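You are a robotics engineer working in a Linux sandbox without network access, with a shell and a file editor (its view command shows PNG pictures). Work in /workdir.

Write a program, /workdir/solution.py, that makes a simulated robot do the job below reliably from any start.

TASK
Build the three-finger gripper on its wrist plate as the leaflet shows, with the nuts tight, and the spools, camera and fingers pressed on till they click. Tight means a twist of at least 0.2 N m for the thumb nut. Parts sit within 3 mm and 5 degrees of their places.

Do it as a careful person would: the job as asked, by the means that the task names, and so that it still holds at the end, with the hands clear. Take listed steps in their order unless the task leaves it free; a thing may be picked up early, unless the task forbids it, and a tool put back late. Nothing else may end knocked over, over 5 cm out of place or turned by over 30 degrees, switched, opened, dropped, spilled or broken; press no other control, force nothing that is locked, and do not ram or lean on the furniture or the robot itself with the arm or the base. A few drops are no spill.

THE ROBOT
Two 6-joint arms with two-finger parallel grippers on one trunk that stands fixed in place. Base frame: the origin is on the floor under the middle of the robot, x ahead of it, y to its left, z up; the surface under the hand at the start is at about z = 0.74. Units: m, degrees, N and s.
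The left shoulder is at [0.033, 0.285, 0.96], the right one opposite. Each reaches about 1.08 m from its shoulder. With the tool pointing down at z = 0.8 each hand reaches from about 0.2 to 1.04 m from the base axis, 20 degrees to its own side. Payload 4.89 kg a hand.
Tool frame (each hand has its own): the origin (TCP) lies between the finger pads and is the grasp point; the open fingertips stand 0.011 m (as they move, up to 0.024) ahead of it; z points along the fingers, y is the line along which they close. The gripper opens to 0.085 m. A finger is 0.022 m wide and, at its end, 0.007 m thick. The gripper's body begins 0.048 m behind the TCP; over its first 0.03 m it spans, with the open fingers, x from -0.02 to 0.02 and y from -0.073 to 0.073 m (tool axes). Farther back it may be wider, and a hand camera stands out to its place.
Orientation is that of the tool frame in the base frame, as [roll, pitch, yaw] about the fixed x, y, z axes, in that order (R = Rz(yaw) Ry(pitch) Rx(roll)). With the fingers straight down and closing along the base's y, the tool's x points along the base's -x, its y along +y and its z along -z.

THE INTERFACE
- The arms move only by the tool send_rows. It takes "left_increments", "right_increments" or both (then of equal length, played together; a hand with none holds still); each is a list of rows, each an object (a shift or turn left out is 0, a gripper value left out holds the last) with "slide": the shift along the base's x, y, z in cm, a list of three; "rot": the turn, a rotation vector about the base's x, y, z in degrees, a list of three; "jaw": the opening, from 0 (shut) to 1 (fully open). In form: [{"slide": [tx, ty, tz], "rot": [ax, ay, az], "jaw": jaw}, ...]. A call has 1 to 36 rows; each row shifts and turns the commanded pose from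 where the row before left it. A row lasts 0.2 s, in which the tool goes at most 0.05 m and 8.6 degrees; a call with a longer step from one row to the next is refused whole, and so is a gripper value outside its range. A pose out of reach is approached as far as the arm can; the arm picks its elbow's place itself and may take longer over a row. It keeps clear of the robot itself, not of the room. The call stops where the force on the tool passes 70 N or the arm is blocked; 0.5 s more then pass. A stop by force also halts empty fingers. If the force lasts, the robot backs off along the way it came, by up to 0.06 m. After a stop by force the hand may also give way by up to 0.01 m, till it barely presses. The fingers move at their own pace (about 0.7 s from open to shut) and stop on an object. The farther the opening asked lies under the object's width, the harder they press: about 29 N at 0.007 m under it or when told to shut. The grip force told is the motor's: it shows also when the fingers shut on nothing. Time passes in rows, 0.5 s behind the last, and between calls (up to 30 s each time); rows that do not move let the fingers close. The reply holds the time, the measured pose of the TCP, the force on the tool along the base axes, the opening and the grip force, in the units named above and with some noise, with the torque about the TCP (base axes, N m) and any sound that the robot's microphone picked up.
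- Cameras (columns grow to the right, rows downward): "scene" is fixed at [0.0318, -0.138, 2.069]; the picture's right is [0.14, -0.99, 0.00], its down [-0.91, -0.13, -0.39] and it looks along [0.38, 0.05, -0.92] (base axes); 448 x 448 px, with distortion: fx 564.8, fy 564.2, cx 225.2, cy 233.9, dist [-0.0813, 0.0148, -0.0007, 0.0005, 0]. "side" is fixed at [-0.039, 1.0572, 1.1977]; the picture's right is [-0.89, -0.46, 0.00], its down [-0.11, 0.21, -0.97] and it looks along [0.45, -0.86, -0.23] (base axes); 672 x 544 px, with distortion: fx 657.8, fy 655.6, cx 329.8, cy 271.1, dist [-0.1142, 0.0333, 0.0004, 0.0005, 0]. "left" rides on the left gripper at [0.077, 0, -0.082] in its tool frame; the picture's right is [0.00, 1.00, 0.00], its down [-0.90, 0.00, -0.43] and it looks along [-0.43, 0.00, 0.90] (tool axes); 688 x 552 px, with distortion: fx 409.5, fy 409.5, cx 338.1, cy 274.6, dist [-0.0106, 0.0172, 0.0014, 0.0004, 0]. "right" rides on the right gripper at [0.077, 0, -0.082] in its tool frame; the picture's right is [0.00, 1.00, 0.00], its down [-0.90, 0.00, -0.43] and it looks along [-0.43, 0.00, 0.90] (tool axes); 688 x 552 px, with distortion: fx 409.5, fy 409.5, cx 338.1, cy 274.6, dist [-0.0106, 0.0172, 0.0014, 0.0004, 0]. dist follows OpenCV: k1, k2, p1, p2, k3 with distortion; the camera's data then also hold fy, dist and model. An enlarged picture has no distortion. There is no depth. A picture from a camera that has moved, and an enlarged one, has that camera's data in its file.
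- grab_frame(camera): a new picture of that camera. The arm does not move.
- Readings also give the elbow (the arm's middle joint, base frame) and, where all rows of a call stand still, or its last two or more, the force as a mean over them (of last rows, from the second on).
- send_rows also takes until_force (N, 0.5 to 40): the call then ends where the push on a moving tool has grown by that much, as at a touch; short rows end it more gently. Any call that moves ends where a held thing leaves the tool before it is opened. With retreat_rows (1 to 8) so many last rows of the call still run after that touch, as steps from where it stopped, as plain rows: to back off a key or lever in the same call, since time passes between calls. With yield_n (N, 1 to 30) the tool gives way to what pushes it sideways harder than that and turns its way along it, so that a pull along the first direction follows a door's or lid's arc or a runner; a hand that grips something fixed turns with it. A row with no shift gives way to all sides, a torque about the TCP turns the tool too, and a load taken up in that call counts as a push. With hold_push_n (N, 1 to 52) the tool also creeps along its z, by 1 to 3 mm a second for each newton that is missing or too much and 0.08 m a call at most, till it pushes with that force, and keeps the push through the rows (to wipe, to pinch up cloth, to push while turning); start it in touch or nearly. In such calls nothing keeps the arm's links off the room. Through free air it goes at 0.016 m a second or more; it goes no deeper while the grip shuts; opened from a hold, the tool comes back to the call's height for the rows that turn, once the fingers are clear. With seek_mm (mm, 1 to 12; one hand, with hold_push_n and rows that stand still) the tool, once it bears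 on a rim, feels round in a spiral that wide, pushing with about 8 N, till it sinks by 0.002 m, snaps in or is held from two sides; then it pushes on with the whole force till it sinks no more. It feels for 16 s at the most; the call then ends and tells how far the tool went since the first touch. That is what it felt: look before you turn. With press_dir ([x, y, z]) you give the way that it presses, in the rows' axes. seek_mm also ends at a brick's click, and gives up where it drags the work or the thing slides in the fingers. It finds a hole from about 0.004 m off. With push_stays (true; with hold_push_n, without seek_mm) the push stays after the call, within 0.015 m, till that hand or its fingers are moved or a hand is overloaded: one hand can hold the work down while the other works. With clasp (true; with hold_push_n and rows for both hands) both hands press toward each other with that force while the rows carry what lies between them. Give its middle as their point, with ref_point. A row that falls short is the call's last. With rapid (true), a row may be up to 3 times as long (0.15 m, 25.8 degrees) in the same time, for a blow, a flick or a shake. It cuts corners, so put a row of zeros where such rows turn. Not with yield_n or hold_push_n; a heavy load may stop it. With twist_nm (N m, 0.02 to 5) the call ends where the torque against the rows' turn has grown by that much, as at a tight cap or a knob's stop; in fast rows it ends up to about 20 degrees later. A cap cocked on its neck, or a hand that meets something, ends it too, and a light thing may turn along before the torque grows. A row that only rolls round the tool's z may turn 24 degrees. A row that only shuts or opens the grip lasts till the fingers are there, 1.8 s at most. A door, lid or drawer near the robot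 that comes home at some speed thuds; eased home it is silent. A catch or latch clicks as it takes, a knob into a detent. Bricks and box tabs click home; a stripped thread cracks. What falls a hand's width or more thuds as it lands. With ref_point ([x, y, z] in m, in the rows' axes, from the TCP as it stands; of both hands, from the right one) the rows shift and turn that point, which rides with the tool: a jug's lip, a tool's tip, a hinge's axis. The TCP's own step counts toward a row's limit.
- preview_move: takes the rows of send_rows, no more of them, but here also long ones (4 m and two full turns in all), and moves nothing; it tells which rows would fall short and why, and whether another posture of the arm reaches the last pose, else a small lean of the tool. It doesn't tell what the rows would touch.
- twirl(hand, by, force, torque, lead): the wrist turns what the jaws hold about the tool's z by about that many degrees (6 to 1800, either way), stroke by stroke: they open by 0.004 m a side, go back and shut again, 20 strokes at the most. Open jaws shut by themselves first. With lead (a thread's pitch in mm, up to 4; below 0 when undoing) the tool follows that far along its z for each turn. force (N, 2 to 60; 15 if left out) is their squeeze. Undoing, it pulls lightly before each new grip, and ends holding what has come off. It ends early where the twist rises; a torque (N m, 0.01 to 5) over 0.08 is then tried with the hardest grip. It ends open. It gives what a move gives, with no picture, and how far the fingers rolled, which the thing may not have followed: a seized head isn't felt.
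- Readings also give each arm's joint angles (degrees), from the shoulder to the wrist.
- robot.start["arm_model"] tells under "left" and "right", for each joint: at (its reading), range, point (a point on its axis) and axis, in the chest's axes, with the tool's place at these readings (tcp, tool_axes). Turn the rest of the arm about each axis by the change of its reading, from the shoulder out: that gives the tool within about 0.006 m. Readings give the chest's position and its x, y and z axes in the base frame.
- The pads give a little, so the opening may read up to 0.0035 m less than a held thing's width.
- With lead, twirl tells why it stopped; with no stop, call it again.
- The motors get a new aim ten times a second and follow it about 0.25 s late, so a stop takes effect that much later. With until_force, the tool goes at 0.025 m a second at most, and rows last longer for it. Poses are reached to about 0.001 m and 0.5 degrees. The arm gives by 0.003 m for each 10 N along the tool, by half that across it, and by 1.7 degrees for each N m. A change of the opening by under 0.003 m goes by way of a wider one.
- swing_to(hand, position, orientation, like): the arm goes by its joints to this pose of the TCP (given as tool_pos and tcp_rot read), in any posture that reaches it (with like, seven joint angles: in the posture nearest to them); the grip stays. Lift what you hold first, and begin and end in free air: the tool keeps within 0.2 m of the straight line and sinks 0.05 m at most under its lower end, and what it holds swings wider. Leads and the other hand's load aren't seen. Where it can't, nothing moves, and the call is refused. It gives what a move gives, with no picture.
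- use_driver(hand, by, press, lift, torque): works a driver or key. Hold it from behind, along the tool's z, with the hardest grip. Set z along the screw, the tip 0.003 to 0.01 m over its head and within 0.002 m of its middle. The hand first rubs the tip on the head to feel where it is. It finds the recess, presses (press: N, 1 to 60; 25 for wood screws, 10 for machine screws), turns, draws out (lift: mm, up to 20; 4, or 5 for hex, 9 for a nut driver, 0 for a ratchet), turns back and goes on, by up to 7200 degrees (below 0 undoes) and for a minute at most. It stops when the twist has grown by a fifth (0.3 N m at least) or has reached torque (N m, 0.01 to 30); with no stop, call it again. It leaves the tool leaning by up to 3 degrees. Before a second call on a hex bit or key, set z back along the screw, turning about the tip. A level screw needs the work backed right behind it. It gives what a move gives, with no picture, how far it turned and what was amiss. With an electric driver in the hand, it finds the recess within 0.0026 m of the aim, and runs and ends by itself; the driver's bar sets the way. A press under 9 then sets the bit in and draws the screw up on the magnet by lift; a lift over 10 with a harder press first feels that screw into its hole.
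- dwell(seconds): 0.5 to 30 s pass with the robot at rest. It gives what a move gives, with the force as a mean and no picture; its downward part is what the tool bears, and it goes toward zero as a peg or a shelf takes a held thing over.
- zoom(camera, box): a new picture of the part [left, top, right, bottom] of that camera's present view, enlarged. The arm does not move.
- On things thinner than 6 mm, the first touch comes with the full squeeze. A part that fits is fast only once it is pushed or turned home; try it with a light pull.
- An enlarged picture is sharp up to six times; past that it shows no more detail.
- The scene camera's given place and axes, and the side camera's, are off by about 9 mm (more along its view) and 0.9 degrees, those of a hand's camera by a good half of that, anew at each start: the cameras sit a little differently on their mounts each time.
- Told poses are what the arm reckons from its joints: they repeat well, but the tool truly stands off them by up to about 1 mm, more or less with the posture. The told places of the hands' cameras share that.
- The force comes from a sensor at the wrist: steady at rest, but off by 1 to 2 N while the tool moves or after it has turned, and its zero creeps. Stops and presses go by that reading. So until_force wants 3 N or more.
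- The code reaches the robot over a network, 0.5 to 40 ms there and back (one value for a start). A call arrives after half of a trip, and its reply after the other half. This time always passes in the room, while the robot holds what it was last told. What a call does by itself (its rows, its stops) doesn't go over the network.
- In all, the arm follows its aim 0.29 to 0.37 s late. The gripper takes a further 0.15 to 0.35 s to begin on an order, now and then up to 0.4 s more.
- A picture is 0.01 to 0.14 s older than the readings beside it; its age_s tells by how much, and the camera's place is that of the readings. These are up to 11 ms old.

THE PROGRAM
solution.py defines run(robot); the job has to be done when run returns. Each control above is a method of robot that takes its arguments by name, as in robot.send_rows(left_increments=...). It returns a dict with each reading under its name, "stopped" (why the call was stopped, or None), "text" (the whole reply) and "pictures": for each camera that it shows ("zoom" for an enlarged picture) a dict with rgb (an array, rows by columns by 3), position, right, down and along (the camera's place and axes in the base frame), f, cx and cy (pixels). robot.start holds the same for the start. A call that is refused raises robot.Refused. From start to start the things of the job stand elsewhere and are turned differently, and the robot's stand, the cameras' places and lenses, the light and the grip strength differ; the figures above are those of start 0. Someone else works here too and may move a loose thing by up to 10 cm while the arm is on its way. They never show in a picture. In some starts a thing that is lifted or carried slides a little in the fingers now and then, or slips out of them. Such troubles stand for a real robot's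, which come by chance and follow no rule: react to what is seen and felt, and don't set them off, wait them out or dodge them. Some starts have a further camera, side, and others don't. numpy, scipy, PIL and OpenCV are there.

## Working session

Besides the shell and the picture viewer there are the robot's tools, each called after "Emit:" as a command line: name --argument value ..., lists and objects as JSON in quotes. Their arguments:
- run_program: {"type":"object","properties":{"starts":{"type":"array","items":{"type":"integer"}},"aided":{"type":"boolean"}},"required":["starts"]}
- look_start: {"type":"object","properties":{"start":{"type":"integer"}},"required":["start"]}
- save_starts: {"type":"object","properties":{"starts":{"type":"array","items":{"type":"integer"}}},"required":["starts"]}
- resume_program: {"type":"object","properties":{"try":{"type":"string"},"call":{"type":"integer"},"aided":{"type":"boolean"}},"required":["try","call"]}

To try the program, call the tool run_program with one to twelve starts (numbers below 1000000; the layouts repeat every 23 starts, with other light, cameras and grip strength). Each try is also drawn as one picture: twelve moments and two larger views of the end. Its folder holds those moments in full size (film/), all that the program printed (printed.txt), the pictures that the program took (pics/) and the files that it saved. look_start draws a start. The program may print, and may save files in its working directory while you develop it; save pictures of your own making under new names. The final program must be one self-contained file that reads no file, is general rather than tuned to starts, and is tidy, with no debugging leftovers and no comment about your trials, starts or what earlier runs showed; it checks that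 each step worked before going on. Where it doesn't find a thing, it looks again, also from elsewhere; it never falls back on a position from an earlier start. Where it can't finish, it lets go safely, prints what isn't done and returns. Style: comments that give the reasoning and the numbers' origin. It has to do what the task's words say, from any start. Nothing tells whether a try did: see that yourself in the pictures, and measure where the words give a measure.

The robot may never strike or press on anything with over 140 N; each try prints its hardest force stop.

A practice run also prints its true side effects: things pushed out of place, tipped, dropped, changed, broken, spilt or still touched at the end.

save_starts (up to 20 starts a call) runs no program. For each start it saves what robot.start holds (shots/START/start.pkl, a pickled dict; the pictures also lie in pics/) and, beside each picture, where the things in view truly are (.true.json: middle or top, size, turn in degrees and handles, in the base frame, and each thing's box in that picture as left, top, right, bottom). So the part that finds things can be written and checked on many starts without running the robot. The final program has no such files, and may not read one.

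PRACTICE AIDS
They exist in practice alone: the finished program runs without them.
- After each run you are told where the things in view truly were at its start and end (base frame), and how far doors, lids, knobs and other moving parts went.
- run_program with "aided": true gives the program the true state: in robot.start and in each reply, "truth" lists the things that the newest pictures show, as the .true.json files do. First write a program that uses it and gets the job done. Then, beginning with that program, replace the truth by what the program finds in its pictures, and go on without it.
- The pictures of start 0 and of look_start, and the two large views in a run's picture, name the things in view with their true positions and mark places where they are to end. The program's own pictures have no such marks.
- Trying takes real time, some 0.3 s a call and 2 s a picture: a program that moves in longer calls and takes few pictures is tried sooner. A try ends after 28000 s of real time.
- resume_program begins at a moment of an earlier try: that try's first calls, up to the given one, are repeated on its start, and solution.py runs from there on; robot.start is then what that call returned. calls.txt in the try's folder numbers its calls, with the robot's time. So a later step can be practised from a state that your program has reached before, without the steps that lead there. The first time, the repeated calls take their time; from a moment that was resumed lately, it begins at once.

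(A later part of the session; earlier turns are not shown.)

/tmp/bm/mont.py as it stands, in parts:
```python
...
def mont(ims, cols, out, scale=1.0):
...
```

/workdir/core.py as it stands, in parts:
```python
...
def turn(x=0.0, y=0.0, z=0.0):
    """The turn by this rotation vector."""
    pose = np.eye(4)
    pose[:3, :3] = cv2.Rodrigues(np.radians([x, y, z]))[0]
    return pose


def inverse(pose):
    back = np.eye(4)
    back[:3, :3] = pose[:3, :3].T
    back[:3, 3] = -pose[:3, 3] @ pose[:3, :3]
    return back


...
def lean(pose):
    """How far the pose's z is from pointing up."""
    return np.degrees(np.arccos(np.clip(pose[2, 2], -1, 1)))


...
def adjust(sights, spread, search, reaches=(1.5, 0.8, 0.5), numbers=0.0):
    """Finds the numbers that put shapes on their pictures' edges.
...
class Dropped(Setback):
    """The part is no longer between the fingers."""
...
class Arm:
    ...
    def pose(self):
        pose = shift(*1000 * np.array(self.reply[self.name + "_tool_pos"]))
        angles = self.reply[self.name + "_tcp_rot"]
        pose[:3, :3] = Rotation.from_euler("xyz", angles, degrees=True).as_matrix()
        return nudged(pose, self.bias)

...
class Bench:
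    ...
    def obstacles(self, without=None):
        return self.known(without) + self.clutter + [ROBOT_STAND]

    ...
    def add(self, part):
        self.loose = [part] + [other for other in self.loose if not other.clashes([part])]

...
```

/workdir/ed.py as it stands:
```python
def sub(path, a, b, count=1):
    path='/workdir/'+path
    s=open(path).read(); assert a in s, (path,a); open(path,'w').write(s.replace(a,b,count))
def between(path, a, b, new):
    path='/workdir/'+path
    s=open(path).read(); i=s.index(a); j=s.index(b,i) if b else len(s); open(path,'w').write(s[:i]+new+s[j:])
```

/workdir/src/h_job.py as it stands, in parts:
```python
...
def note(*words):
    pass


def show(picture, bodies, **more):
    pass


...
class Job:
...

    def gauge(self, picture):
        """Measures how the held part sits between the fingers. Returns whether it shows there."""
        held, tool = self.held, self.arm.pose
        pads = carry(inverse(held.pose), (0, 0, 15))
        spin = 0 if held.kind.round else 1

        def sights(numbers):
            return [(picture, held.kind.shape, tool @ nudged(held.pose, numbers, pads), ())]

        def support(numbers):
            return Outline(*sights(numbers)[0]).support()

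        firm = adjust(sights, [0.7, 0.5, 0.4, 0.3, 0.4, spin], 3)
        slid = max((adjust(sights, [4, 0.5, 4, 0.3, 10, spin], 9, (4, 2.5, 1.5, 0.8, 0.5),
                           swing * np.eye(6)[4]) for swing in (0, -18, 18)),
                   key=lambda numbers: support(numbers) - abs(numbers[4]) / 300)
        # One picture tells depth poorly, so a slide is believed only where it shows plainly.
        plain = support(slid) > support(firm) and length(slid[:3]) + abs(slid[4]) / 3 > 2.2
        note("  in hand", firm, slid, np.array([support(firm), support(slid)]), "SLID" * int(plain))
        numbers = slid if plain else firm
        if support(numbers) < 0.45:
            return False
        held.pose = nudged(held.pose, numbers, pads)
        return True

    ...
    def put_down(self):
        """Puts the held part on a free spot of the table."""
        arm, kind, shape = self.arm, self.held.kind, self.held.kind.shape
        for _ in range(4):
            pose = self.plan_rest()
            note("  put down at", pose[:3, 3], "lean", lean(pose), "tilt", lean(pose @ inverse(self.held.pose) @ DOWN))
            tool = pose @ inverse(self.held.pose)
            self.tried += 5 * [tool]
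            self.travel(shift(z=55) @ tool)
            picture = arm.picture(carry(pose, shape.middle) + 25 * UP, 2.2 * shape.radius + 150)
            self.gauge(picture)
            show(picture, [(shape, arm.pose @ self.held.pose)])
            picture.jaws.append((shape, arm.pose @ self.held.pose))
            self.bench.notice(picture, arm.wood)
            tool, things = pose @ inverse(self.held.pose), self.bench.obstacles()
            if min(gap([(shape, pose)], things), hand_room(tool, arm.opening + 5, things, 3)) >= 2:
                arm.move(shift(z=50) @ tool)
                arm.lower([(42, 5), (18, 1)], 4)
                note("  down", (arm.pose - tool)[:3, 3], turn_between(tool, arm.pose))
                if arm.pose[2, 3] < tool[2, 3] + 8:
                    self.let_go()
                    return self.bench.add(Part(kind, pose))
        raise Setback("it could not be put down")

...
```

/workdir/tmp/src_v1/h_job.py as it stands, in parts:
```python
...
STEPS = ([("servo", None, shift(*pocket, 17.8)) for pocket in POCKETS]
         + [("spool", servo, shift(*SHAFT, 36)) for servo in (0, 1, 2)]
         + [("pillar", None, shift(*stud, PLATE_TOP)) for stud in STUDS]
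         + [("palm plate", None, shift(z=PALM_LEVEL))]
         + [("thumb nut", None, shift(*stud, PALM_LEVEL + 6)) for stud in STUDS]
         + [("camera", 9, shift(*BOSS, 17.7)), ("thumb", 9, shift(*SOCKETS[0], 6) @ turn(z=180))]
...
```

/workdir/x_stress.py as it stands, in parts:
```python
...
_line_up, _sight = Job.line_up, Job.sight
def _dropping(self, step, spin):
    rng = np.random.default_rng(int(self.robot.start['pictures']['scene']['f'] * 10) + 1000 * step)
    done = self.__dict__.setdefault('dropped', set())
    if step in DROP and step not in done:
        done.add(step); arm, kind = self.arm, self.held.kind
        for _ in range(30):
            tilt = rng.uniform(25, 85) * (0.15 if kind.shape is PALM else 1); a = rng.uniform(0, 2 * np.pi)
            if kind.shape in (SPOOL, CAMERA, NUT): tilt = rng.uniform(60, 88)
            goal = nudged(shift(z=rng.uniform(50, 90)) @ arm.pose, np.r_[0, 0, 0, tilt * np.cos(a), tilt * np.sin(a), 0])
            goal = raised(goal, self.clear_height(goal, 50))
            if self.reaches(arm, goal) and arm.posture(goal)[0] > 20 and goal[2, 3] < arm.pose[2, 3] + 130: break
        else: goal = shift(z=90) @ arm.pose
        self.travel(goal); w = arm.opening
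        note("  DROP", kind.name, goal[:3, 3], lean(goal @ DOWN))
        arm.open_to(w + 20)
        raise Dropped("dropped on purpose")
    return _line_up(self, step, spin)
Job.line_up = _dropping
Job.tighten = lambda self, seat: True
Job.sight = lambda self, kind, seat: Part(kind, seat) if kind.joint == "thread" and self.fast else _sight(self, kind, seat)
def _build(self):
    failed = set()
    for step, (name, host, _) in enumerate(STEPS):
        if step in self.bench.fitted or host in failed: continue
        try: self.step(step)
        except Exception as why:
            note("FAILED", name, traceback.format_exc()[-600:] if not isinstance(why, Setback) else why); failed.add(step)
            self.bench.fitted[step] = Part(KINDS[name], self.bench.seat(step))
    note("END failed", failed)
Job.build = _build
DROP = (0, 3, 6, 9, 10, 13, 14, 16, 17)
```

```bash
cd /workdir && export OMP_NUM_THREADS=1 && python3 - <<'EOF'
from ed import *
sub('src/h_job.py','''    def gauge(self, picture):
        """Measures how the held part sits between the fingers. Returns whether it shows there."""''','''    def gauge(self, picture, slack=1.0):
        """Measures how the held part sits between the fingers. Returns whether it shows there."""''')
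sub('src/h_job.py','''firm = adjust(sights, [0.7, 0.5, 0.4, 0.3, 0.4, spin], 3)''','''firm = adjust(sights, slack * np.array([0.7, 0.5, 0.4, 0.3, 0.4, spin]), 3)''')
sub('src/h_job.py','''            self.gauge(picture)
            show(picture, [(shape, arm.pose @ self.held.pose)])''','''            self.gauge(picture, 3)
            show(picture, [(shape, arm.pose @ self.held.pose)])''')
sub('src/h_job.py','''            tool, things = pose @ inverse(self.held.pose), self.bench.obstacles()
''','''            # A finger topples from 4 degrees toward its knee, and rocks over from 1 degree back.
            bow = turn(x=-1.5 * (kind.tone == "red" and lean(pose) < 1))
            tool, things = pose @ bow @ inverse(self.held.pose), self.bench.obstacles()
''')
between('x_stress.py','def _dropping','Job.line_up = _dropping','''def _dropping(self, step, spin):
    rng = np.random.default_rng(int(self.robot.start['pictures']['scene']['f'] * 10) + 1000 * step + SEED)
    done = self.__dict__.setdefault('dropped', set())
    if rng.random() < SHARE and step not in done:
        done.add(step); arm, kind = self.arm, self.held.kind
        def call(control, **k):
            del arm.call
            rows = k[arm.name + '_increments']; n = min(int(rng.integers(4, 15)), len(rows) - 3)
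            arm.asked = arm.opening + 3.5; rows[n]['jaw'] = arm.asked / 85
            arm.call(control, **{arm.name + '_increments': rows[:n + 3]})
            note("  DROP", kind.name, arm.pose[:3, 3], n, len(rows))
            raise Dropped("dropped on purpose")
        arm.call = call
    return _line_up(self, step, spin)
''')
between('x_stress.py','def _build','Job.build = _build','''def _build(self):
    failed = set()
    for step, (name, host, _) in enumerate(STEPS):
        if step in self.bench.fitted or host in failed: continue
        try: self.step(step)
        except Exception as why:
            note("FAILED", name, traceback.format_exc()[-600:] if not isinstance(why, Setback) else why); failed.add(step)
            break
    note("END failed", failed)
''')
sub('x_stress.py','DROP = (0, 3, 6, 9, 10, 13, 14, 16, 17)','SEED, SHARE = 0, 0.4')
EOF
./build.sh dbg.py x_stress.py; timeout 550 python3 tc.py "(4,5,8,10,22,28,40,41,42,43,44,45)" 0
```

```text
Counter({np.int64(2): 5, np.int64(1): 5, np.int64(9): 2})
4 s8 finger [ 375. -165.] L90: FAIL the fingers cannot get at it 2s
5 s10 thumb [ 394. -508.] L80: r w24 0/0>L80 r w24 40/40>L0 4s
8 s0 finger [ 393. -325.] L90: r w18 0/0>L90 r w18 50/40>L0 4s
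10 s4 finger [ 290. -349.] L90: r w14 20/20>L90 r w14 30/61>L0 3s
22 s11 finger [ 225. -263.] L90: FAIL the fingers cannot get at it 1s
28 s8 thumb [ 436. -423.] L90: r w14 40/51>L0 1s
40 s0 thumb nut [ 523. -158.] L180: r w26 10/10>L180 r w26 50/40>L90 r w26 50/40>L0 27s
41 s2 thumb [ 293. -530.] L90: r w14 40/51>L0 1s
42 s4 servo [236.  18.] L90: r w20 30/60>L0 2s
43 s5 thumb nut [ 760. -696.] L90: r w26 30/60>L0 4s
44 s8 thumb [ 328. -371.] L90: r w24 10/10>L90 r w24 50/40>L0 4s
45 s10 finger tip [677. -13.] L90: l w19 30/60>L0 5s
```

Emit:
run_program --starts '[1,3,6,7,9,13,2,4]'

```text
start 1: the program ran to its end; ended at 2159 s after 833 calls; force stops 0; side effects: none; picture: runs/016_start1/film.png
truly, at the start (base frame, m): servo motor middle [0.549, -0.071, 0.762], turned 105.0 degrees; spacer pillar middle [0.443, -0.273, 0.761], turned 63.0 degrees; servo motor middle [0.58, 0.056, 0.762], turned 34.0 degrees; spacer pillar middle [0.378, -0.22, 0.761], turned 173.0 degrees; servo motor middle [0.344, -0.041, 0.762], turned -80.0 degrees; spacer pillar middle [0.33, 0.07, 0.761], turned 38.0 degrees; palm plate middle [0.544, -0.406, 0.753], turned -116.0 degrees; finger tip middle [0.489, -0.047, 0.752], turned -179.0 degrees; finger tip middle [0.389, -0.179, 0.752], turned -106.0 degrees; finger tip middle [0.402, -0.109, 0.752], turned -150.0 degrees; tendon spool middle [0.604, -0.026, 0.746], turned 38.0 degrees; tendon spool middle [0.656, 0.149, 0.746], turned -5.0 degrees; tendon spool middle [0.484, 0.112, 0.746], turned 134.0 degrees; thumb nut middle [0.605, -0.525, 0.751], turned 96.0 degrees; thumb nut middle [0.288, -0.387, 0.751], turned 9.0 degrees; thumb nut middle [0.472, -0.649, 0.751], turned -159.0 degrees
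truly, at the end (base frame, m): servo motor middle [0.507, -0.169, 0.78], turned -90.0 degrees; spacer pillar middle [0.48, -0.144, 0.789], turned 18.0 degrees; servo motor middle [0.507, -0.23, 0.78], turned -90.0 degrees; spacer pillar middle [0.56, -0.199, 0.789], turned 174.0 degrees; servo motor middle [0.507, -0.199, 0.78], turned -90.0 degrees; spacer pillar middle [0.48, -0.256, 0.789], turned -75.0 degrees; palm plate middle [0.519, -0.199, 0.823], turned -90.0 degrees; finger tip middle [0.498, -0.157, 0.825], turned 113.0 degrees; finger tip middle [0.477, -0.199, 0.906], turned -121.0 degrees; finger tip middle [0.536, -0.163, 0.906], turned -141.0 degrees; tendon spool middle [0.516, -0.169, 0.8], turned -67.0 degrees; tendon spool middle [0.516, -0.23, 0.8], turned 48.0 degrees; tendon spool middle [0.516, -0.2, 0.8], turned 134.0 degrees; thumb nut middle [0.479, -0.144, 0.834], turned 141.0 degrees; thumb nut middle [0.479, -0.256, 0.834], turned 57.0 degrees; thumb nut middle [0.56, -0.2, 0.834], turned -42.0 degrees
spool: dropped on purpose
pillar: dropped on purpose
finger tip: dropped on purpose
finger tip: dropped on purpose
finger tip: it is nowhere to be seen
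finger tip: it is nowhere to be seen
time limit

start 3: the program ran to its end; ended at 385 s after 117 calls; force stops 0; side effects: none; picture: runs/016_start3/film.png
truly, at the start (base frame, m): servo motor middle [0.418, -0.073, 0.762], turned -12.0 degrees; spacer pillar middle [0.466, 0.029, 0.761], turned -33.0 degrees; servo motor middle [0.653, 0.103, 0.762], turned 48.0 degrees; spacer pillar middle [0.814, 0.218, 0.761], turned -69.0 degrees; servo motor middle [0.498, 0.265, 0.762], turned 31.0 degrees; spacer pillar middle [0.496, -0.122, 0.761], turned 120.0 degrees; palm plate middle [0.648, -0.257, 0.753], turned -63.0 degrees; finger tip middle [0.688, -0.082, 0.752], turned -56.0 degrees; finger tip middle [0.771, 0.184, 0.752], turned 93.0 degrees; finger tip middle [0.669, 0.05, 0.752], turned 8.0 degrees; tendon spool middle [0.43, -0.139, 0.746], turned 24.0 degrees; tendon spool middle [0.472, -0.063, 0.746], turned 146.0 degrees; tendon spool middle [0.552, 0.172, 0.746], turned 175.0 degrees; thumb nut middle [0.498, -0.545, 0.751], turned 85.0 degrees; thumb nut middle [0.491, -0.309, 0.751], turned 67.0 degrees; thumb nut middle [0.662, -0.504, 0.751], turned -86.0 degrees
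truly, at the end (base frame, m): servo motor middle [0.626, -0.315, 0.756], turned 143.0 degrees; spacer pillar middle [0.466, 0.029, 0.761], turned -33.0 degrees; servo motor middle [0.557, -0.069, 0.78], turned -90.0 degrees; spacer pillar middle [0.814, 0.218, 0.761], turned -69.0 degrees; servo motor middle [0.557, -0.1, 0.78], turned -90.0 degrees; spacer pillar middle [0.497, -0.149, 0.749], turned 166.0 degrees; palm plate middle [0.648, -0.257, 0.753], turned -63.0 degrees; finger tip middle [0.688, -0.082, 0.752], turned -56.0 degrees; finger tip middle [0.771, 0.184, 0.752], turned 93.0 degrees; finger tip middle [0.669, 0.05, 0.752], turned 8.0 degrees; tendon spool middle [0.43, -0.139, 0.746], turned 24.0 degrees; tendon spool middle [0.469, -0.058, 0.746], turned 145.0 degrees; tendon spool middle [0.552, 0.172, 0.746], turned 175.0 degrees; thumb nut middle [0.498, -0.545, 0.751], turned 85.0 degrees; thumb nut middle [0.491, -0.309, 0.751], turned 67.0 degrees; thumb nut middle [0.662, -0.504, 0.751], turned -86.0 degrees
servo: dropped on purpose
servo: the fingers cannot get at it
servo: dropped on purpose
servo: the fingers cannot get at it
servo: the fingers cannot get at it
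Not fitted: servo, spool, spool, spool, pillar, pillar, pillar, palm plate, thumb nut, thumb nut, thumb nut, camera, thumb, finger, finger, finger tip, finger tip, finger tip

start 6: the program ran to its end; ended at 1163 s after 430 calls; force stops 0; side effects: none; picture: runs/016_start6/film.png
truly, at the start (base frame, m): servo motor middle [0.52, 0.132, 0.762], turned 179.0 degrees; spacer pillar middle [0.647, 0.225, 0.761], turned -4.0 degrees; servo motor middle [0.533, -0.007, 0.762], turned 127.0 degrees; spacer pillar middle [0.388, 0.233, 0.761], turned 51.0 degrees; servo motor middle [0.603, 0.103, 0.762], turned 65.0 degrees; spacer pillar middle [0.733, 0.142, 0.761], turned -25.0 degrees; palm plate middle [0.708, -0.299, 0.753], turned 44.0 degrees; finger tip middle [0.561, 0.044, 0.752], turned 82.0 degrees; finger tip middle [0.68, 0.122, 0.752], turned 99.0 degrees; finger tip middle [0.671, 0.01, 0.752], turned 88.0 degrees; tendon spool middle [0.776, -0.077, 0.746], turned -15.0 degrees; tendon spool middle [0.687, -0.144, 0.746], turned -77.0 degrees; tendon spool middle [0.712, -0.035, 0.746], turned 103.0 degrees; thumb nut middle [0.557, -0.322, 0.751], turned -141.0 degrees; thumb nut middle [0.588, -0.466, 0.751], turned -92.0 degrees; thumb nut middle [0.769, -0.172, 0.751], turned 97.0 degrees
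truly, at the end (base frame, m): servo motor middle [0.607, -0.069, 0.78], turned -89.0 degrees; spacer pillar middle [0.647, 0.225, 0.761], turned -4.0 degrees; servo motor middle [0.607, -0.13, 0.78], turned -90.0 degrees; spacer pillar middle [0.388, 0.233, 0.761], turned 51.0 degrees; servo motor middle [0.607, -0.1, 0.78], turned -90.0 degrees; spacer pillar middle [0.733, 0.142, 0.761], turned -25.0 degrees; palm plate middle [0.708, -0.299, 0.753], turned 44.0 degrees; finger tip middle [0.561, 0.044, 0.752], turned 82.0 degrees; finger tip middle [0.68, 0.122, 0.752], turned 99.0 degrees; finger tip middle [0.671, 0.01, 0.752], turned 88.0 degrees; tendon spool middle [0.616, -0.1, 0.8], turned 15.0 degrees; tendon spool middle [0.616, -0.068, 0.8], turned 28.0 degrees; tendon spool middle [0.636, -0.056, 0.78], turned 121.0 degrees; thumb nut middle [0.557, -0.322, 0.751], turned -141.0 degrees; thumb nut middle [0.588, -0.466, 0.751], turned -92.0 degrees; thumb nut middle [0.769, -0.172, 0.751], turned 97.0 degrees
spool: dropped on purpose
spool: it is nowhere to be seen
spool: it is nowhere to be seen
spool: it is nowhere to be seen
Not fitted: spool, pillar, pillar, pillar, palm plate, thumb nut, thumb nut, thumb nut, camera, thumb, finger, finger, finger tip, finger tip, finger tip

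start 7: the program ran to its end; ended at 1984 s after 686 calls; force stops 0; side effects: none; picture: runs/016_start7/film.png
truly, at the start (base frame, m): servo motor middle [0.57, -0.062, 0.762], turned -75.0 degrees; spacer pillar middle [0.781, 0.142, 0.761], turned 59.0 degrees; servo motor middle [0.519, -0.121, 0.762], turned -28.0 degrees; spacer pillar middle [0.75, -0.145, 0.761], turned 157.0 degrees; servo motor middle [0.513, 0.046, 0.762], turned -54.0 degrees; spacer pillar middle [0.635, 0.186, 0.761], turned -20.0 degrees; palm plate middle [0.643, -0.355, 0.753], turned -138.0 degrees; finger tip middle [0.747, -0.035, 0.752], turned -112.0 degrees; finger tip middle [0.785, 0.054, 0.752], turned 5.0 degrees; finger tip middle [0.426, 0.09, 0.752], turned 115.0 degrees; tendon spool middle [0.629, 0.091, 0.746], turned 134.0 degrees; tendon spool middle [0.565, -0.016, 0.746], turned -124.0 degrees; tendon spool middle [0.507, -0.178, 0.746], turned 93.0 degrees; thumb nut middle [0.436, -0.409, 0.751], turned -30.0 degrees; thumb nut middle [0.413, -0.183, 0.751], turned 75.0 degrees; thumb nut middle [0.431, -0.496, 0.751], turned -49.0 degrees
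truly, at the end (base frame, m): servo motor middle [0.607, -0.181, 0.78], turned -90.0 degrees; spacer pillar middle [0.781, 0.142, 0.761], turned 59.0 degrees; servo motor middle [0.607, -0.119, 0.78], turned -90.0 degrees; spacer pillar middle [0.75, -0.145, 0.761], turned 157.0 degrees; servo motor middle [0.52, -0.05, 0.75], turned -98.0 degrees; spacer pillar middle [0.635, 0.186, 0.761], turned -20.0 degrees; palm plate middle [0.643, -0.355, 0.753], turned -138.0 degrees; finger tip middle [0.747, -0.035, 0.752], turned -112.0 degrees; finger tip middle [0.785, 0.054, 0.752], turned 5.0 degrees; finger tip middle [0.426, 0.09, 0.752], turned 115.0 degrees; tendon spool middle [0.633, -0.132, 0.78], turned 47.0 degrees; tendon spool middle [0.565, -0.016, 0.746], turned -124.0 degrees; tendon spool middle [0.466, -0.081, 0.746], turned 157.0 degrees; thumb nut middle [0.436, -0.409, 0.751], turned -30.0 degrees; thumb nut middle [0.413, -0.183, 0.751], turned 75.0 degrees; thumb nut middle [0.431, -0.496, 0.751], turned -49.0 degrees
servo: dropped on purpose
servo: the arm fell short
spool: dropped on purpose
spool: it has slid too far between the fingers
spool: it does not catch this way up
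spool: the fingers did not get down beside it
time limit

start 9: the program ran to its end; ended at 1812 s after 593 calls; force stops 0; side effects: none; picture: runs/016_start9/film.png
truly, at the start (base frame, m): servo motor middle [0.38, -0.228, 0.762], turned 135.0 degrees; spacer pillar middle [0.389, -0.107, 0.761], turned -160.0 degrees; servo motor middle [0.513, 0.073, 0.762], turned 162.0 degrees; spacer pillar middle [0.637, 0.101, 0.761], turned 27.0 degrees; servo motor middle [0.546, 0.145, 0.762], turned -19.0 degrees; spacer pillar middle [0.344, 0.001, 0.761], turned 79.0 degrees; palm plate middle [0.665, -0.144, 0.753], turned 85.0 degrees; finger tip middle [0.402, -0.032, 0.752], turned 114.0 degrees; finger tip middle [0.721, -0.008, 0.752], turned 12.0 degrees; finger tip middle [0.843, 0.129, 0.752], turned -118.0 degrees; tendon spool middle [0.44, 0.193, 0.746], turned -135.0 degrees; tendon spool middle [0.623, 0.15, 0.746], turned -146.0 degrees; tendon spool middle [0.489, 0.24, 0.746], turned 179.0 degrees; thumb nut middle [0.502, -0.223, 0.751], turned -102.0 degrees; thumb nut middle [0.715, -0.337, 0.751], turned -120.0 degrees; thumb nut middle [0.505, -0.47, 0.751], turned -40.0 degrees
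truly, at the end (base frame, m): servo motor middle [0.557, -0.131, 0.78], turned -90.0 degrees; spacer pillar middle [0.61, -0.1, 0.789], turned -145.0 degrees; servo motor middle [0.557, -0.069, 0.78], turned -90.0 degrees; spacer pillar middle [0.529, -0.044, 0.789], turned -3.0 degrees; servo motor middle [0.557, -0.1, 0.78], turned -90.0 degrees; spacer pillar middle [0.529, -0.156, 0.789], turned 20.0 degrees; palm plate middle [0.643, -0.181, 0.77], turned 25.0 degrees; finger tip middle [0.402, -0.032, 0.752], turned 114.0 degrees; finger tip middle [0.721, -0.008, 0.752], turned 12.0 degrees; finger tip middle [0.843, 0.129, 0.752], turned -118.0 degrees; tendon spool middle [0.566, -0.131, 0.8], turned -147.0 degrees; tendon spool middle [0.566, -0.069, 0.8], turned -101.0 degrees; tendon spool middle [0.566, -0.1, 0.8], turned 179.0 degrees; thumb nut middle [0.502, -0.223, 0.751], turned -102.0 degrees; thumb nut middle [0.715, -0.337, 0.751], turned -120.0 degrees; thumb nut middle [0.505, -0.47, 0.751], turned -40.0 degrees
servo: dropped on purpose
spool: dropped on purpose
spool: it is nowhere to be seen
spool: it is nowhere to be seen
spool: it does not catch this way up
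palm plate: dropped on purpose
time limit

start 13: the program ran to its end; ended at 1079 s after 410 calls; force stops 0; side effects: none; picture: runs/016_start13/film.png
truly, at the start (base frame, m): servo motor middle [0.448, 0.001, 0.762], turned 146.0 degrees; spacer pillar middle [0.534, 0.111, 0.761], turned 10.0 degrees; servo motor middle [0.56, -0.026, 0.762], turned 119.0 degrees; spacer pillar middle [0.583, 0.038, 0.761], turned 89.0 degrees; servo motor middle [0.364, 0.147, 0.762], turned 137.0 degrees; spacer pillar middle [0.58, -0.105, 0.761], turned 87.0 degrees; palm plate middle [0.584, -0.306, 0.753], turned 156.0 degrees; finger tip middle [0.332, -0.165, 0.752], turned 54.0 degrees; finger tip middle [0.369, -0.016, 0.752], turned -62.0 degrees; finger tip middle [0.317, -0.1, 0.752], turned -153.0 degrees; tendon spool middle [0.292, -0.001, 0.746], turned -26.0 degrees; tendon spool middle [0.397, -0.085, 0.746], turned -122.0 degrees; tendon spool middle [0.425, 0.091, 0.746], turned -68.0 degrees; thumb nut middle [0.465, -0.449, 0.751], turned -87.0 degrees; thumb nut middle [0.29, -0.453, 0.751], turned 166.0 degrees; thumb nut middle [0.439, -0.193, 0.751], turned 71.0 degrees
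truly, at the end (base frame, m): servo motor middle [0.507, -0.15, 0.78], turned -90.0 degrees; spacer pillar middle [0.479, -0.094, 0.789], turned -81.0 degrees; servo motor middle [0.507, -0.181, 0.78], turned -90.0 degrees; spacer pillar middle [0.56, -0.15, 0.789], turned 74.0 degrees; servo motor middle [0.507, -0.119, 0.78], turned -90.0 degrees; spacer pillar middle [0.479, -0.206, 0.789], turned -158.0 degrees; palm plate middle [0.519, -0.15, 0.823], turned -90.0 degrees; finger tip middle [0.315, -0.151, 0.752], turned 138.0 degrees; finger tip middle [0.369, -0.016, 0.752], turned -62.0 degrees; finger tip middle [0.317, -0.1, 0.752], turned -153.0 degrees; tendon spool middle [0.516, -0.119, 0.8], turned -11.0 degrees; tendon spool middle [0.516, -0.15, 0.8], turned -107.0 degrees; tendon spool middle [0.516, -0.181, 0.8], turned -52.0 degrees; thumb nut middle [0.56, -0.15, 0.834], turned 46.0 degrees; thumb nut middle [0.479, -0.206, 0.834], turned -133.0 degrees; thumb nut middle [0.479, -0.094, 0.834], turned 131.0 degrees
servo: dropped on purpose
pillar: dropped on purpose
thumb nut: dropped on purpose
thumb nut: the fingers did not get down beside it
thumb nut: the fingers did not get down beside it
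thumb: dropped on purpose
thumb: the fingers cannot get at it
thumb: the fingers cannot get at it
thumb: the fingers cannot get at it
Not fitted: thumb, finger, finger, finger tip, finger tip, finger tip

start 2: the program ran to its end; ended at 1819 s after 646 calls; force stops 0; side effects: none; picture: runs/016_start2/film.png
truly, at the start (base frame, m): servo motor middle [0.644, -0.034, 0.762], turned 173.0 degrees; spacer pillar middle [0.388, -0.04, 0.761], turned 105.0 degrees; servo motor middle [0.699, 0.106, 0.762], turned -78.0 degrees; spacer pillar middle [0.456, 0.047, 0.761], turned 37.0 degrees; servo motor middle [0.436, -0.128, 0.762], turned 158.0 degrees; spacer pillar middle [0.549, 0.121, 0.761], turned -25.0 degrees; palm plate middle [0.536, -0.375, 0.753], turned 114.0 degrees; finger tip middle [0.657, 0.174, 0.752], turned 8.0 degrees; finger tip middle [0.593, 0.132, 0.752], turned -177.0 degrees; finger tip middle [0.418, 0.085, 0.752], turned -3.0 degrees; tendon spool middle [0.596, -0.165, 0.746], turned 108.0 degrees; tendon spool middle [0.359, 0.1, 0.746], turned 115.0 degrees; tendon spool middle [0.353, -0.106, 0.746], turned -124.0 degrees; thumb nut middle [0.336, -0.397, 0.751], turned -88.0 degrees; thumb nut middle [0.44, -0.25, 0.751], turned 85.0 degrees; thumb nut middle [0.592, -0.514, 0.751], turned -91.0 degrees
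truly, at the end (base frame, m): servo motor middle [0.507, -0.2, 0.78], turned -90.0 degrees; spacer pillar middle [0.388, -0.04, 0.761], turned 105.0 degrees; servo motor middle [0.507, -0.231, 0.78], turned -90.0 degrees; spacer pillar middle [0.456, 0.047, 0.761], turned 37.0 degrees; servo motor middle [0.507, -0.169, 0.78], turned -90.0 degrees; spacer pillar middle [0.549, 0.121, 0.761], turned -25.0 degrees; palm plate middle [0.536, -0.375, 0.753], turned 114.0 degrees; finger tip middle [0.657, 0.174, 0.752], turned 8.0 degrees; finger tip middle [0.593, 0.132, 0.752], turned -177.0 degrees; finger tip middle [0.418, 0.085, 0.752], turned -3.0 degrees; tendon spool middle [0.506, -0.025, 0.746], turned 5.0 degrees; tendon spool middle [0.516, -0.2, 0.8], turned 97.0 degrees; tendon spool middle [0.06, 0.165, 0.058], turned 84.0 degrees; thumb nut middle [0.336, -0.397, 0.751], turned -88.0 degrees; thumb nut middle [0.44, -0.25, 0.751], turned 85.0 degrees; thumb nut middle [0.592, -0.514, 0.751], turned -91.0 degrees
servo: dropped on purpose
servo: dropped on purpose
spool: dropped on purpose
spool: it does not catch this way up
spool: dropped on purpose
time limit

start 4: the program ran to its end; ended at 1415 s after 367 calls; force stops 0; side effects: none; picture: runs/016_start4/film.png
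truly, at the start (base frame, m): servo motor middle [0.266, -0.224, 0.762], turned -96.0 degrees; spacer pillar middle [0.582, -0.11, 0.761], turned 113.0 degrees; servo motor middle [0.308, -0.036, 0.762], turned -119.0 degrees; spacer pillar middle [0.249, -0.062, 0.761], turned -130.0 degrees; servo motor middle [0.529, -0.046, 0.762], turned 89.0 degrees; spacer pillar middle [0.501, 0.183, 0.761], turned 4.0 degrees; palm plate middle [0.528, -0.28, 0.753], turned 141.0 degrees; finger tip middle [0.456, 0.129, 0.752], turned -180.0 degrees; finger tip middle [0.391, -0.039, 0.752], turned -71.0 degrees; finger tip middle [0.251, -0.008, 0.752], turned -176.0 degrees; tendon spool middle [0.449, 0.257, 0.746], turned 168.0 degrees; tendon spool middle [0.27, 0.248, 0.746], turned -89.0 degrees; tendon spool middle [0.286, 0.191, 0.746], turned 40.0 degrees; thumb nut middle [0.246, -0.28, 0.751], turned 31.0 degrees; thumb nut middle [0.341, -0.449, 0.751], turned 14.0 degrees; thumb nut middle [0.315, -0.147, 0.751], turned -148.0 degrees
truly, at the end (base frame, m): servo motor middle [0.457, -0.1, 0.78], turned -90.0 degrees; spacer pillar middle [0.429, -0.044, 0.789], turned 98.0 degrees; servo motor middle [0.457, -0.069, 0.78], turned -90.0 degrees; spacer pillar middle [0.428, -0.156, 0.789], turned -174.0 degrees; servo motor middle [0.457, -0.131, 0.78], turned -90.0 degrees; spacer pillar middle [0.51, -0.1, 0.789], turned -26.0 degrees; palm plate middle [0.519, -0.245, 0.756], turned 168.0 degrees; finger tip middle [0.456, 0.129, 0.752], turned -180.0 degrees; finger tip middle [0.391, -0.039, 0.752], turned -71.0 degrees; finger tip middle [0.251, -0.008, 0.752], turned -176.0 degrees; tendon spool middle [0.466, -0.1, 0.8], turned -146.0 degrees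; tendon spool middle [0.466, -0.131, 0.8], turned -163.0 degrees; tendon spool middle [0.466, -0.069, 0.8], turned 16.0 degrees; thumb nut middle [0.246, -0.28, 0.751], turned 31.0 degrees; thumb nut middle [0.341, -0.449, 0.751], turned 14.0 degrees; thumb nut middle [0.315, -0.147, 0.751], turned -148.0 degrees
spool: dropped on purpose
spool: it is not where it was seen
spool: it is not where it was seen
palm plate: it slipped out of the fingers
palm plate: it is nowhere to be seen
time limit
```

```bash
cd /workdir; cat lr.sh dg.py mont.py; ls runs/016_start6 | head -8; ls runs/016_start6/pics | head -3; for s in 3 6; do echo == $s; grep -v "in hand\|host\|touch\|at hover\|  push\|snap" runs/016_start$s/log.txt | sed -n '6,$p' | cut -c1-150 | head -32; done
```

```text
#!/bin/bash
# lr.sh RUN FROM TO: log lines of these calls
awk -v a=$2 -v b=$3 '{c=substr($1,2)+0; if (c>=a && c<=b) print}' /workdir/runs/$1/log.txt | sed -e 's/  */ /g' -e 's/\[ /[/g' -e 's/ \]/]/g' -e 's/^\[\([0-9]*\) [0-9]*\]/\1/' -e 's/\(\.[0-9]\)[0-9]/\1/g' -e 's/; the commanded pose.*//' -e 's/> send_rows//' | cut -c1-${W:-170}
"""Digest of drops in a stress run."""
import sys,re
for r in sys.argv[1:]:
    print('==',r); row=None; n=0
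    for l in open(f'/workdir/runs/{r}/log.txt'):
        l=re.sub(r' +',' ',l.strip()).replace('[ ','[').replace(' ]',']')
        if not l.startswith('['): continue
        c=l.split()[0][1:]; t=l.split('] ',1)[-1]; t=re.sub(r'(\d\d)\.\d*',r'\1',t)
        if t.startswith('DROP'):
            if row: print(row)
            row=c+' '+t.split(' [')[0]+':'; n=0; continue
        if row is None: continue
        a=None
        if t.startswith('examined'):
            m=re.match(r'examined (.*?) \[.*?\] (\S+) (\[.*?\]) (\S+)',t); a=f'{c}:ex {m[2]}'+(f' {m[3]} L{m[4]}' if float(m[2])>0.5 else '')
        elif 'SETBACK' in t and 'purpose' not in t: a=c+':'+t[8:].split(' [')[0][-22:]
        elif ' merit ' in t and 'SHIFT' in t: a='shift'
        elif t.startswith('FAILED'): row+=' '+t[:40]
        if a and n<11: row+=' | '+a; n+=1
    print(row)
import sys, cv2, numpy as np
def mont(ims, cols, out, scale=1.0):
    ims=[cv2.imread(i) if isinstance(i,str) else i for i in ims]
    if scale!=1: ims=[cv2.resize(i,None,fx=scale,fy=scale,interpolation=cv2.INTER_AREA if scale<1 else cv2.INTER_CUBIC) for i in ims]
    h=max(i.shape[0] for i in ims); w=max(i.shape[1] for i in ims)
    rows=(len(ims)+cols-1)//cols
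    M=np.zeros((rows*h,cols*w,3),np.uint8)
    for k,i in enumerate(ims):
        M[(k//cols)*h:(k//cols)*h+i.shape[0],(k%cols)*w:(k%cols)*w+i.shape[1]]=i
    cv2.imwrite(out,M)
if __name__=='__main__':
    mont(sys.argv[4:],int(sys.argv[2]),sys.argv[1],float(sys.argv[3]))
calls.txt
film
film.png
log.txt
meta.pkl
ov_032_001.jpg
ov_032_002.jpg
ov_032_003.jpg
000_left.json
000_left.png
000_right.json
== 3
[32 102] servo right [418.12 -71.92 740.  ] merit width 20 yaw 78.49 tilt 0.00 
[38 125]   DROP servo [515.52 -86.85 842.8 ] 7 15
[38 125]   SETBACK dropped on purpose [515.52 -86.85 842.8 ]
[47 264]   examined servo [470.4  -87.72 752.  ] 1.82 [463.6  -95.58 750.  ] 90.00
[47 268] servo right [497.99 266.32 740.  ] merit width 20 yaw 121.52 tilt 0.00 
[59 323]   seen [0.18 0.1  0.05] [ 0.01 -0.06 -0.04] 0.86
[59 326] servo right [654.44 103.53 740.  ] merit width 40 yaw 47.33 tilt 0.00 
[71 356]   seen [ 0.02 -0.13 -0.2 ] [-0.03  0.01 -0.21] 0.94
[71 359]   SETBACK the fingers cannot get at it [556.63 -68.24 835.59]
[79 445]   examined servo [469.05 -87.29 752.  ] 1.85 [463.74 -95.53 750.  ] 90.00
[79 446] servo right [475.61 -76.41 750.  ] merit width 40 yaw 58.17 tilt 30.00 SHIFT
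[81 472]   stray support 0.97
[85 482]   put down at [ 557.04 -449.08  740.  ] lean 0.00 tilt 60.02
[89 505]   down [ 0.31  0.35 -0.83] [ 0.1  -0.03 -0.19]
[91 508] servo right [ 557.04 -449.08  740.  ] merit width 40 yaw -120.00 tilt 0.00 
[97 531]   DROP servo [ 576.3  -369.49  840.79] 7 32
[97 531]   SETBACK dropped on purpose [ 576.3  -369.49  840.79]
[108 615]   examined servo [ 636.7  -312.07  758.  ] 1.51 [ 625.85 -314.52  755.88] 90.39
[108 616]   SETBACK the fingers cannot get at it [ 700.67 -359.37  898.87]
[116 765]   examined servo [ 629.21 -310.52  758.  ] 1.75 [ 625.78 -314.54  755.78] 90.20
[116 767]   SETBACK the fingers cannot get at it [ 581.22 -374.54  898.15]
[116 767] FAILED servo the servo could not be fitted
[116 767] END failed {2}
== 6
[32 105] servo right [603.61 103.16 740.  ] merit width 20 yaw 154.69 tilt 0.00 
[44 148]   seen [ 0.02 -0.06  0.66] [-0.04 -0.02 -0.17] 0.82
[44 149] servo right [519.96 132.94 740.  ] merit width 40 yaw -1.66 tilt 0.00 
[56 180]   seen [-0.2  -0.4  -0.06] [-0.12 -0.    0.15] 0.86
[56 180] servo right [533.65  -7.1  740.  ] merit width 40 yaw -53.09 tilt 0.00 
[68 222]   seen [-0.07  0.01  0.5 ] [ 0.15  0.02 -0.18] 0.92
[68 240] spool right [776.45 -76.72 740.  ] merit width 24 yaw 15.00 tilt 0.00 
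[80 272]   seen [-0.03 -0.27  1.01] [ 0.06 -0.01 -0.  ] 0.94
[80 275] spool right [712.71 -34.64 740.  ] merit width 24 yaw 15.00 tilt 0.00 
[86 291]   DROP spool [616.64 -69.3  841.01] 8 11
[86 291]   SETBACK dropped on purpose [616.64 -69.3  841.01]
[88 294]   seen [-0.07  0.02 -2.17] [ 0.15 -0.01  0.  ] 0.32
[94 310]   seen [-1.47 -0.56 -1.81] [-1.23  2.    0.  ] 0.36
[104 340]   examined spool [640.19 -54.83 779.62] 0.00 [640.19 -54.83 785.62] 0.00
[122 395]   examined spool [599.57 -63.72 806.01] 0.00 [599.57 -63.72 812.01] 0.00
[128 414]   examined spool [600.11 -93.07 806.  ] 0.00 [600.11 -93.07 812.  ] 0.00
[138 441]   examined spool [323.16  59.69 752.  ] 0.00 [323.16  59.69 758.  ] 0.00
[146 470]   examined spool [ 343.46 -378.66  752.  ] 0.00 [ 343.46 -378.66  758.  ] 0.00
[163 531]   examined spool [335.77 321.51 752.  ] 0.15 [332.61 335.68 752.  ] 90.00
[180 595] spool right [ 687.12 -144.38  740.  ] merit width 24 yaw -15.00 tilt 0.00 
[190 624]   seek [0.13 0.34 0.6 ] [-0.01  0.04 -0.09]
[193 628]   seen [-0.13 -0.47  0.68] [ 0.04 -0.   -0.  ] 0.91
[203 654]   examined spool [640.08 -54.97 779.62] 0.00 [640.08 -54.97 785.62] 0.00
[221 712]   examined spool [599.39 -63.15 806.01] 0.00 [599.39 -63.15 812.01] 0.00
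[227 733]   examined spool [599.87 -92.87 806.  ] 0.00 [599.87 -92.87 812.  ] 0.00
[237 762]   examined spool [322.13  58.18 752.  ] 0.00 [322.13  58.18 758.  ] 0.00
[245 789]   examined spool [ 344.02 -380.84  752.  ] 0.21 [ 337.58 -387.37  752.  ] 90.00
[262 842]   examined spool [335.75 321.87 752.  ] 0.00 [335.75 321.87 758.  ] 0.00
[279 898]   SETBACK it is nowhere to be seen [ 464.35 -507.87  999.98]
[287 917]   examined spool [644.78 -50.4  779.62] 0.00 [644.78 -50.4  785.62] 0.00
[313 998]   examined spool [342.17  -0.09 752.  ] 0.00 [342.17  -0.09 758.  ] 0.00
[329 1063]   examined spool [829.17  68.38 752.  ] 0.00 [829.17  68.38 758.  ] 0.00
```

```bash
cd /workdir && cat > ov.py <<'EOF'
"""ov.py cols scale RUN:call[-call] ... -> tmp/m.png"""
import sys,glob
from mont import mont
F=[]
for a in sys.argv[3:]:
    r,c=a.split(':'); n,s=r.split('_')
    for cc in c.split(','):
        lo,hi=(cc.split('-')*2)[:2]
        F+=[f for f in sorted(glob.glob(f'runs/{int(n):03d}_start{s}/ov_*.jpg'),key=lambda f:int(f.split('_')[-1][:-4])) if int(lo)<=int(f.split('_')[-2])<=int(hi)]
print(len(F)); mont(F,int(sys.argv[1]),'tmp/m.png',float(sys.argv[2]))
EOF
python3 dg.py 016_start{1,7,9,13,2,4}
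```

```text
== 016_start1
86 DROP spool: | 97:ex 1.62 [589 -50 746] L0.00
151 DROP pillar: | 162:ex 1.40 [486 36 749] L90 | shift | shift
298 DROP finger tip: | 338:ex 0.00 | 405:ex 0.00
433 DROP finger tip: | 451:ex 1.94 [646 -51 749] L90 | 457:ex 0.00 | 479:ex 0.00 | 497:ex 0.00 | shift | 535:ex 0.00 | 569:ex 0.00 | shift | 609:ex 0.00 | 674:ex 0.00 | 708:ex 0.00
== 016_start7
38 DROP servo: | 56:ex 0.00 | 64:ex 0.00 | 115:the arm fell short | 148:ex 1.11 [619 -130 778] L90 | shift | shift
217 DROP spool: | 233:ex 0.00 | 247:ex 0.00 | 263:ex 0.00 | 269:ex 0.00 | 275:ex 0.00 | 281:ex 0.00 | 287:ex 0.00 | 297:ex 0.00 | 312:ex 0.38 | 318:ex 0.48 | 337:ex 0.00
== 016_start9
50 DROP servo: | 59:ex 1.84 [521 46 762] L0.00 | shift
112 DROP spool: | 142:ex 0.00 | 148:ex 0.00 | 158:ex 0.00 | 173:ex 0.37 | 183:ex 0.00 | 238:ex 0.00 | 253:ex 0.40 | 263:ex 0.00 | 280: is nowhere to be seen | 320:ex 0.00 | 338:ex 0.00
484 DROP palm plate: | 494:ex 0.33 | 500:ex 0.00 | 508:ex 0.34 | 514:ex 0.40 | 522:ex 0.32 | 528:ex 0.00 | 534:ex 0.32 | 558:ex 0.00 | 568:ex 0.34 | 593:ex 0.17
== 016_start13
50 DROP servo: | 59:ex 1.83 [513 -24 750] L90 | shift
162 DROP pillar: | 190:ex 0.00 | 196:ex 0.00 | 202:ex 1.17 [254 -311 749] L90 | shift | shift
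260 DROP thumb nut: | 269:ex 1.59 [564 -301 752] L90 | shift | shift | 298:not get down beside it | 306:ex 1.63 [291 -452 751] L0.00 | shift | shift | 335:not get down beside it | 343:ex 1.65 [291 -452 751] L0.00 | shift
384 DROP thumb: | 393:ex 1.35 [446 -250 750] L79 | 393:ngers cannot get at it | 401:ex 1.32 [445 -250 750] L79 | 401:ngers cannot get at it | 409:ex 1.09 [446 -250 750] L79 | 409:ngers cannot get at it FAILED thumb the thumb could not be fitt
== 016_start2
38 DROP servo: | 49:ex 1.75 [580 -115 762] L0.00
67 DROP servo: | 76:ex 1.86 [320 -134 750] L90 | shift | 140:ex 0.24
172 DROP spool: | 188:ex 1.59 [493 -35 746] L0.00 | 214:ex 0.34 | 251: not catch this way up | 267:ex 0.25 | 279:ex 0.22 | shift | shift | 406:ex 0.54 [601 222 749] L43 | 437:ex 0.32
517 DROP spool: | 533:ex 1.25 [402 -173 752] L90 | shift | 620:ex 0.38 | 633:ex 0.20
== 016_start4
86 DROP spool: | 105:ex 1.54 [517 -12 746] L0.00 | 120: not where it was seen | 122: not where it was seen | shift | 200:ped out of the fingers | 210:ex 0.34 | 218:ex 0.30 | 226:ex 0.32 | 232:ex 0.32 | 242:ex 0.38 | 254:ex 0.14
```

```bash
cd /workdir && python3 ov.py 6 0.4 16_3:47,108 16_6:104 16_7:56,148,233 16_9:494 16_4:210 16_13:393 16_1:338
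```

```text
30
```

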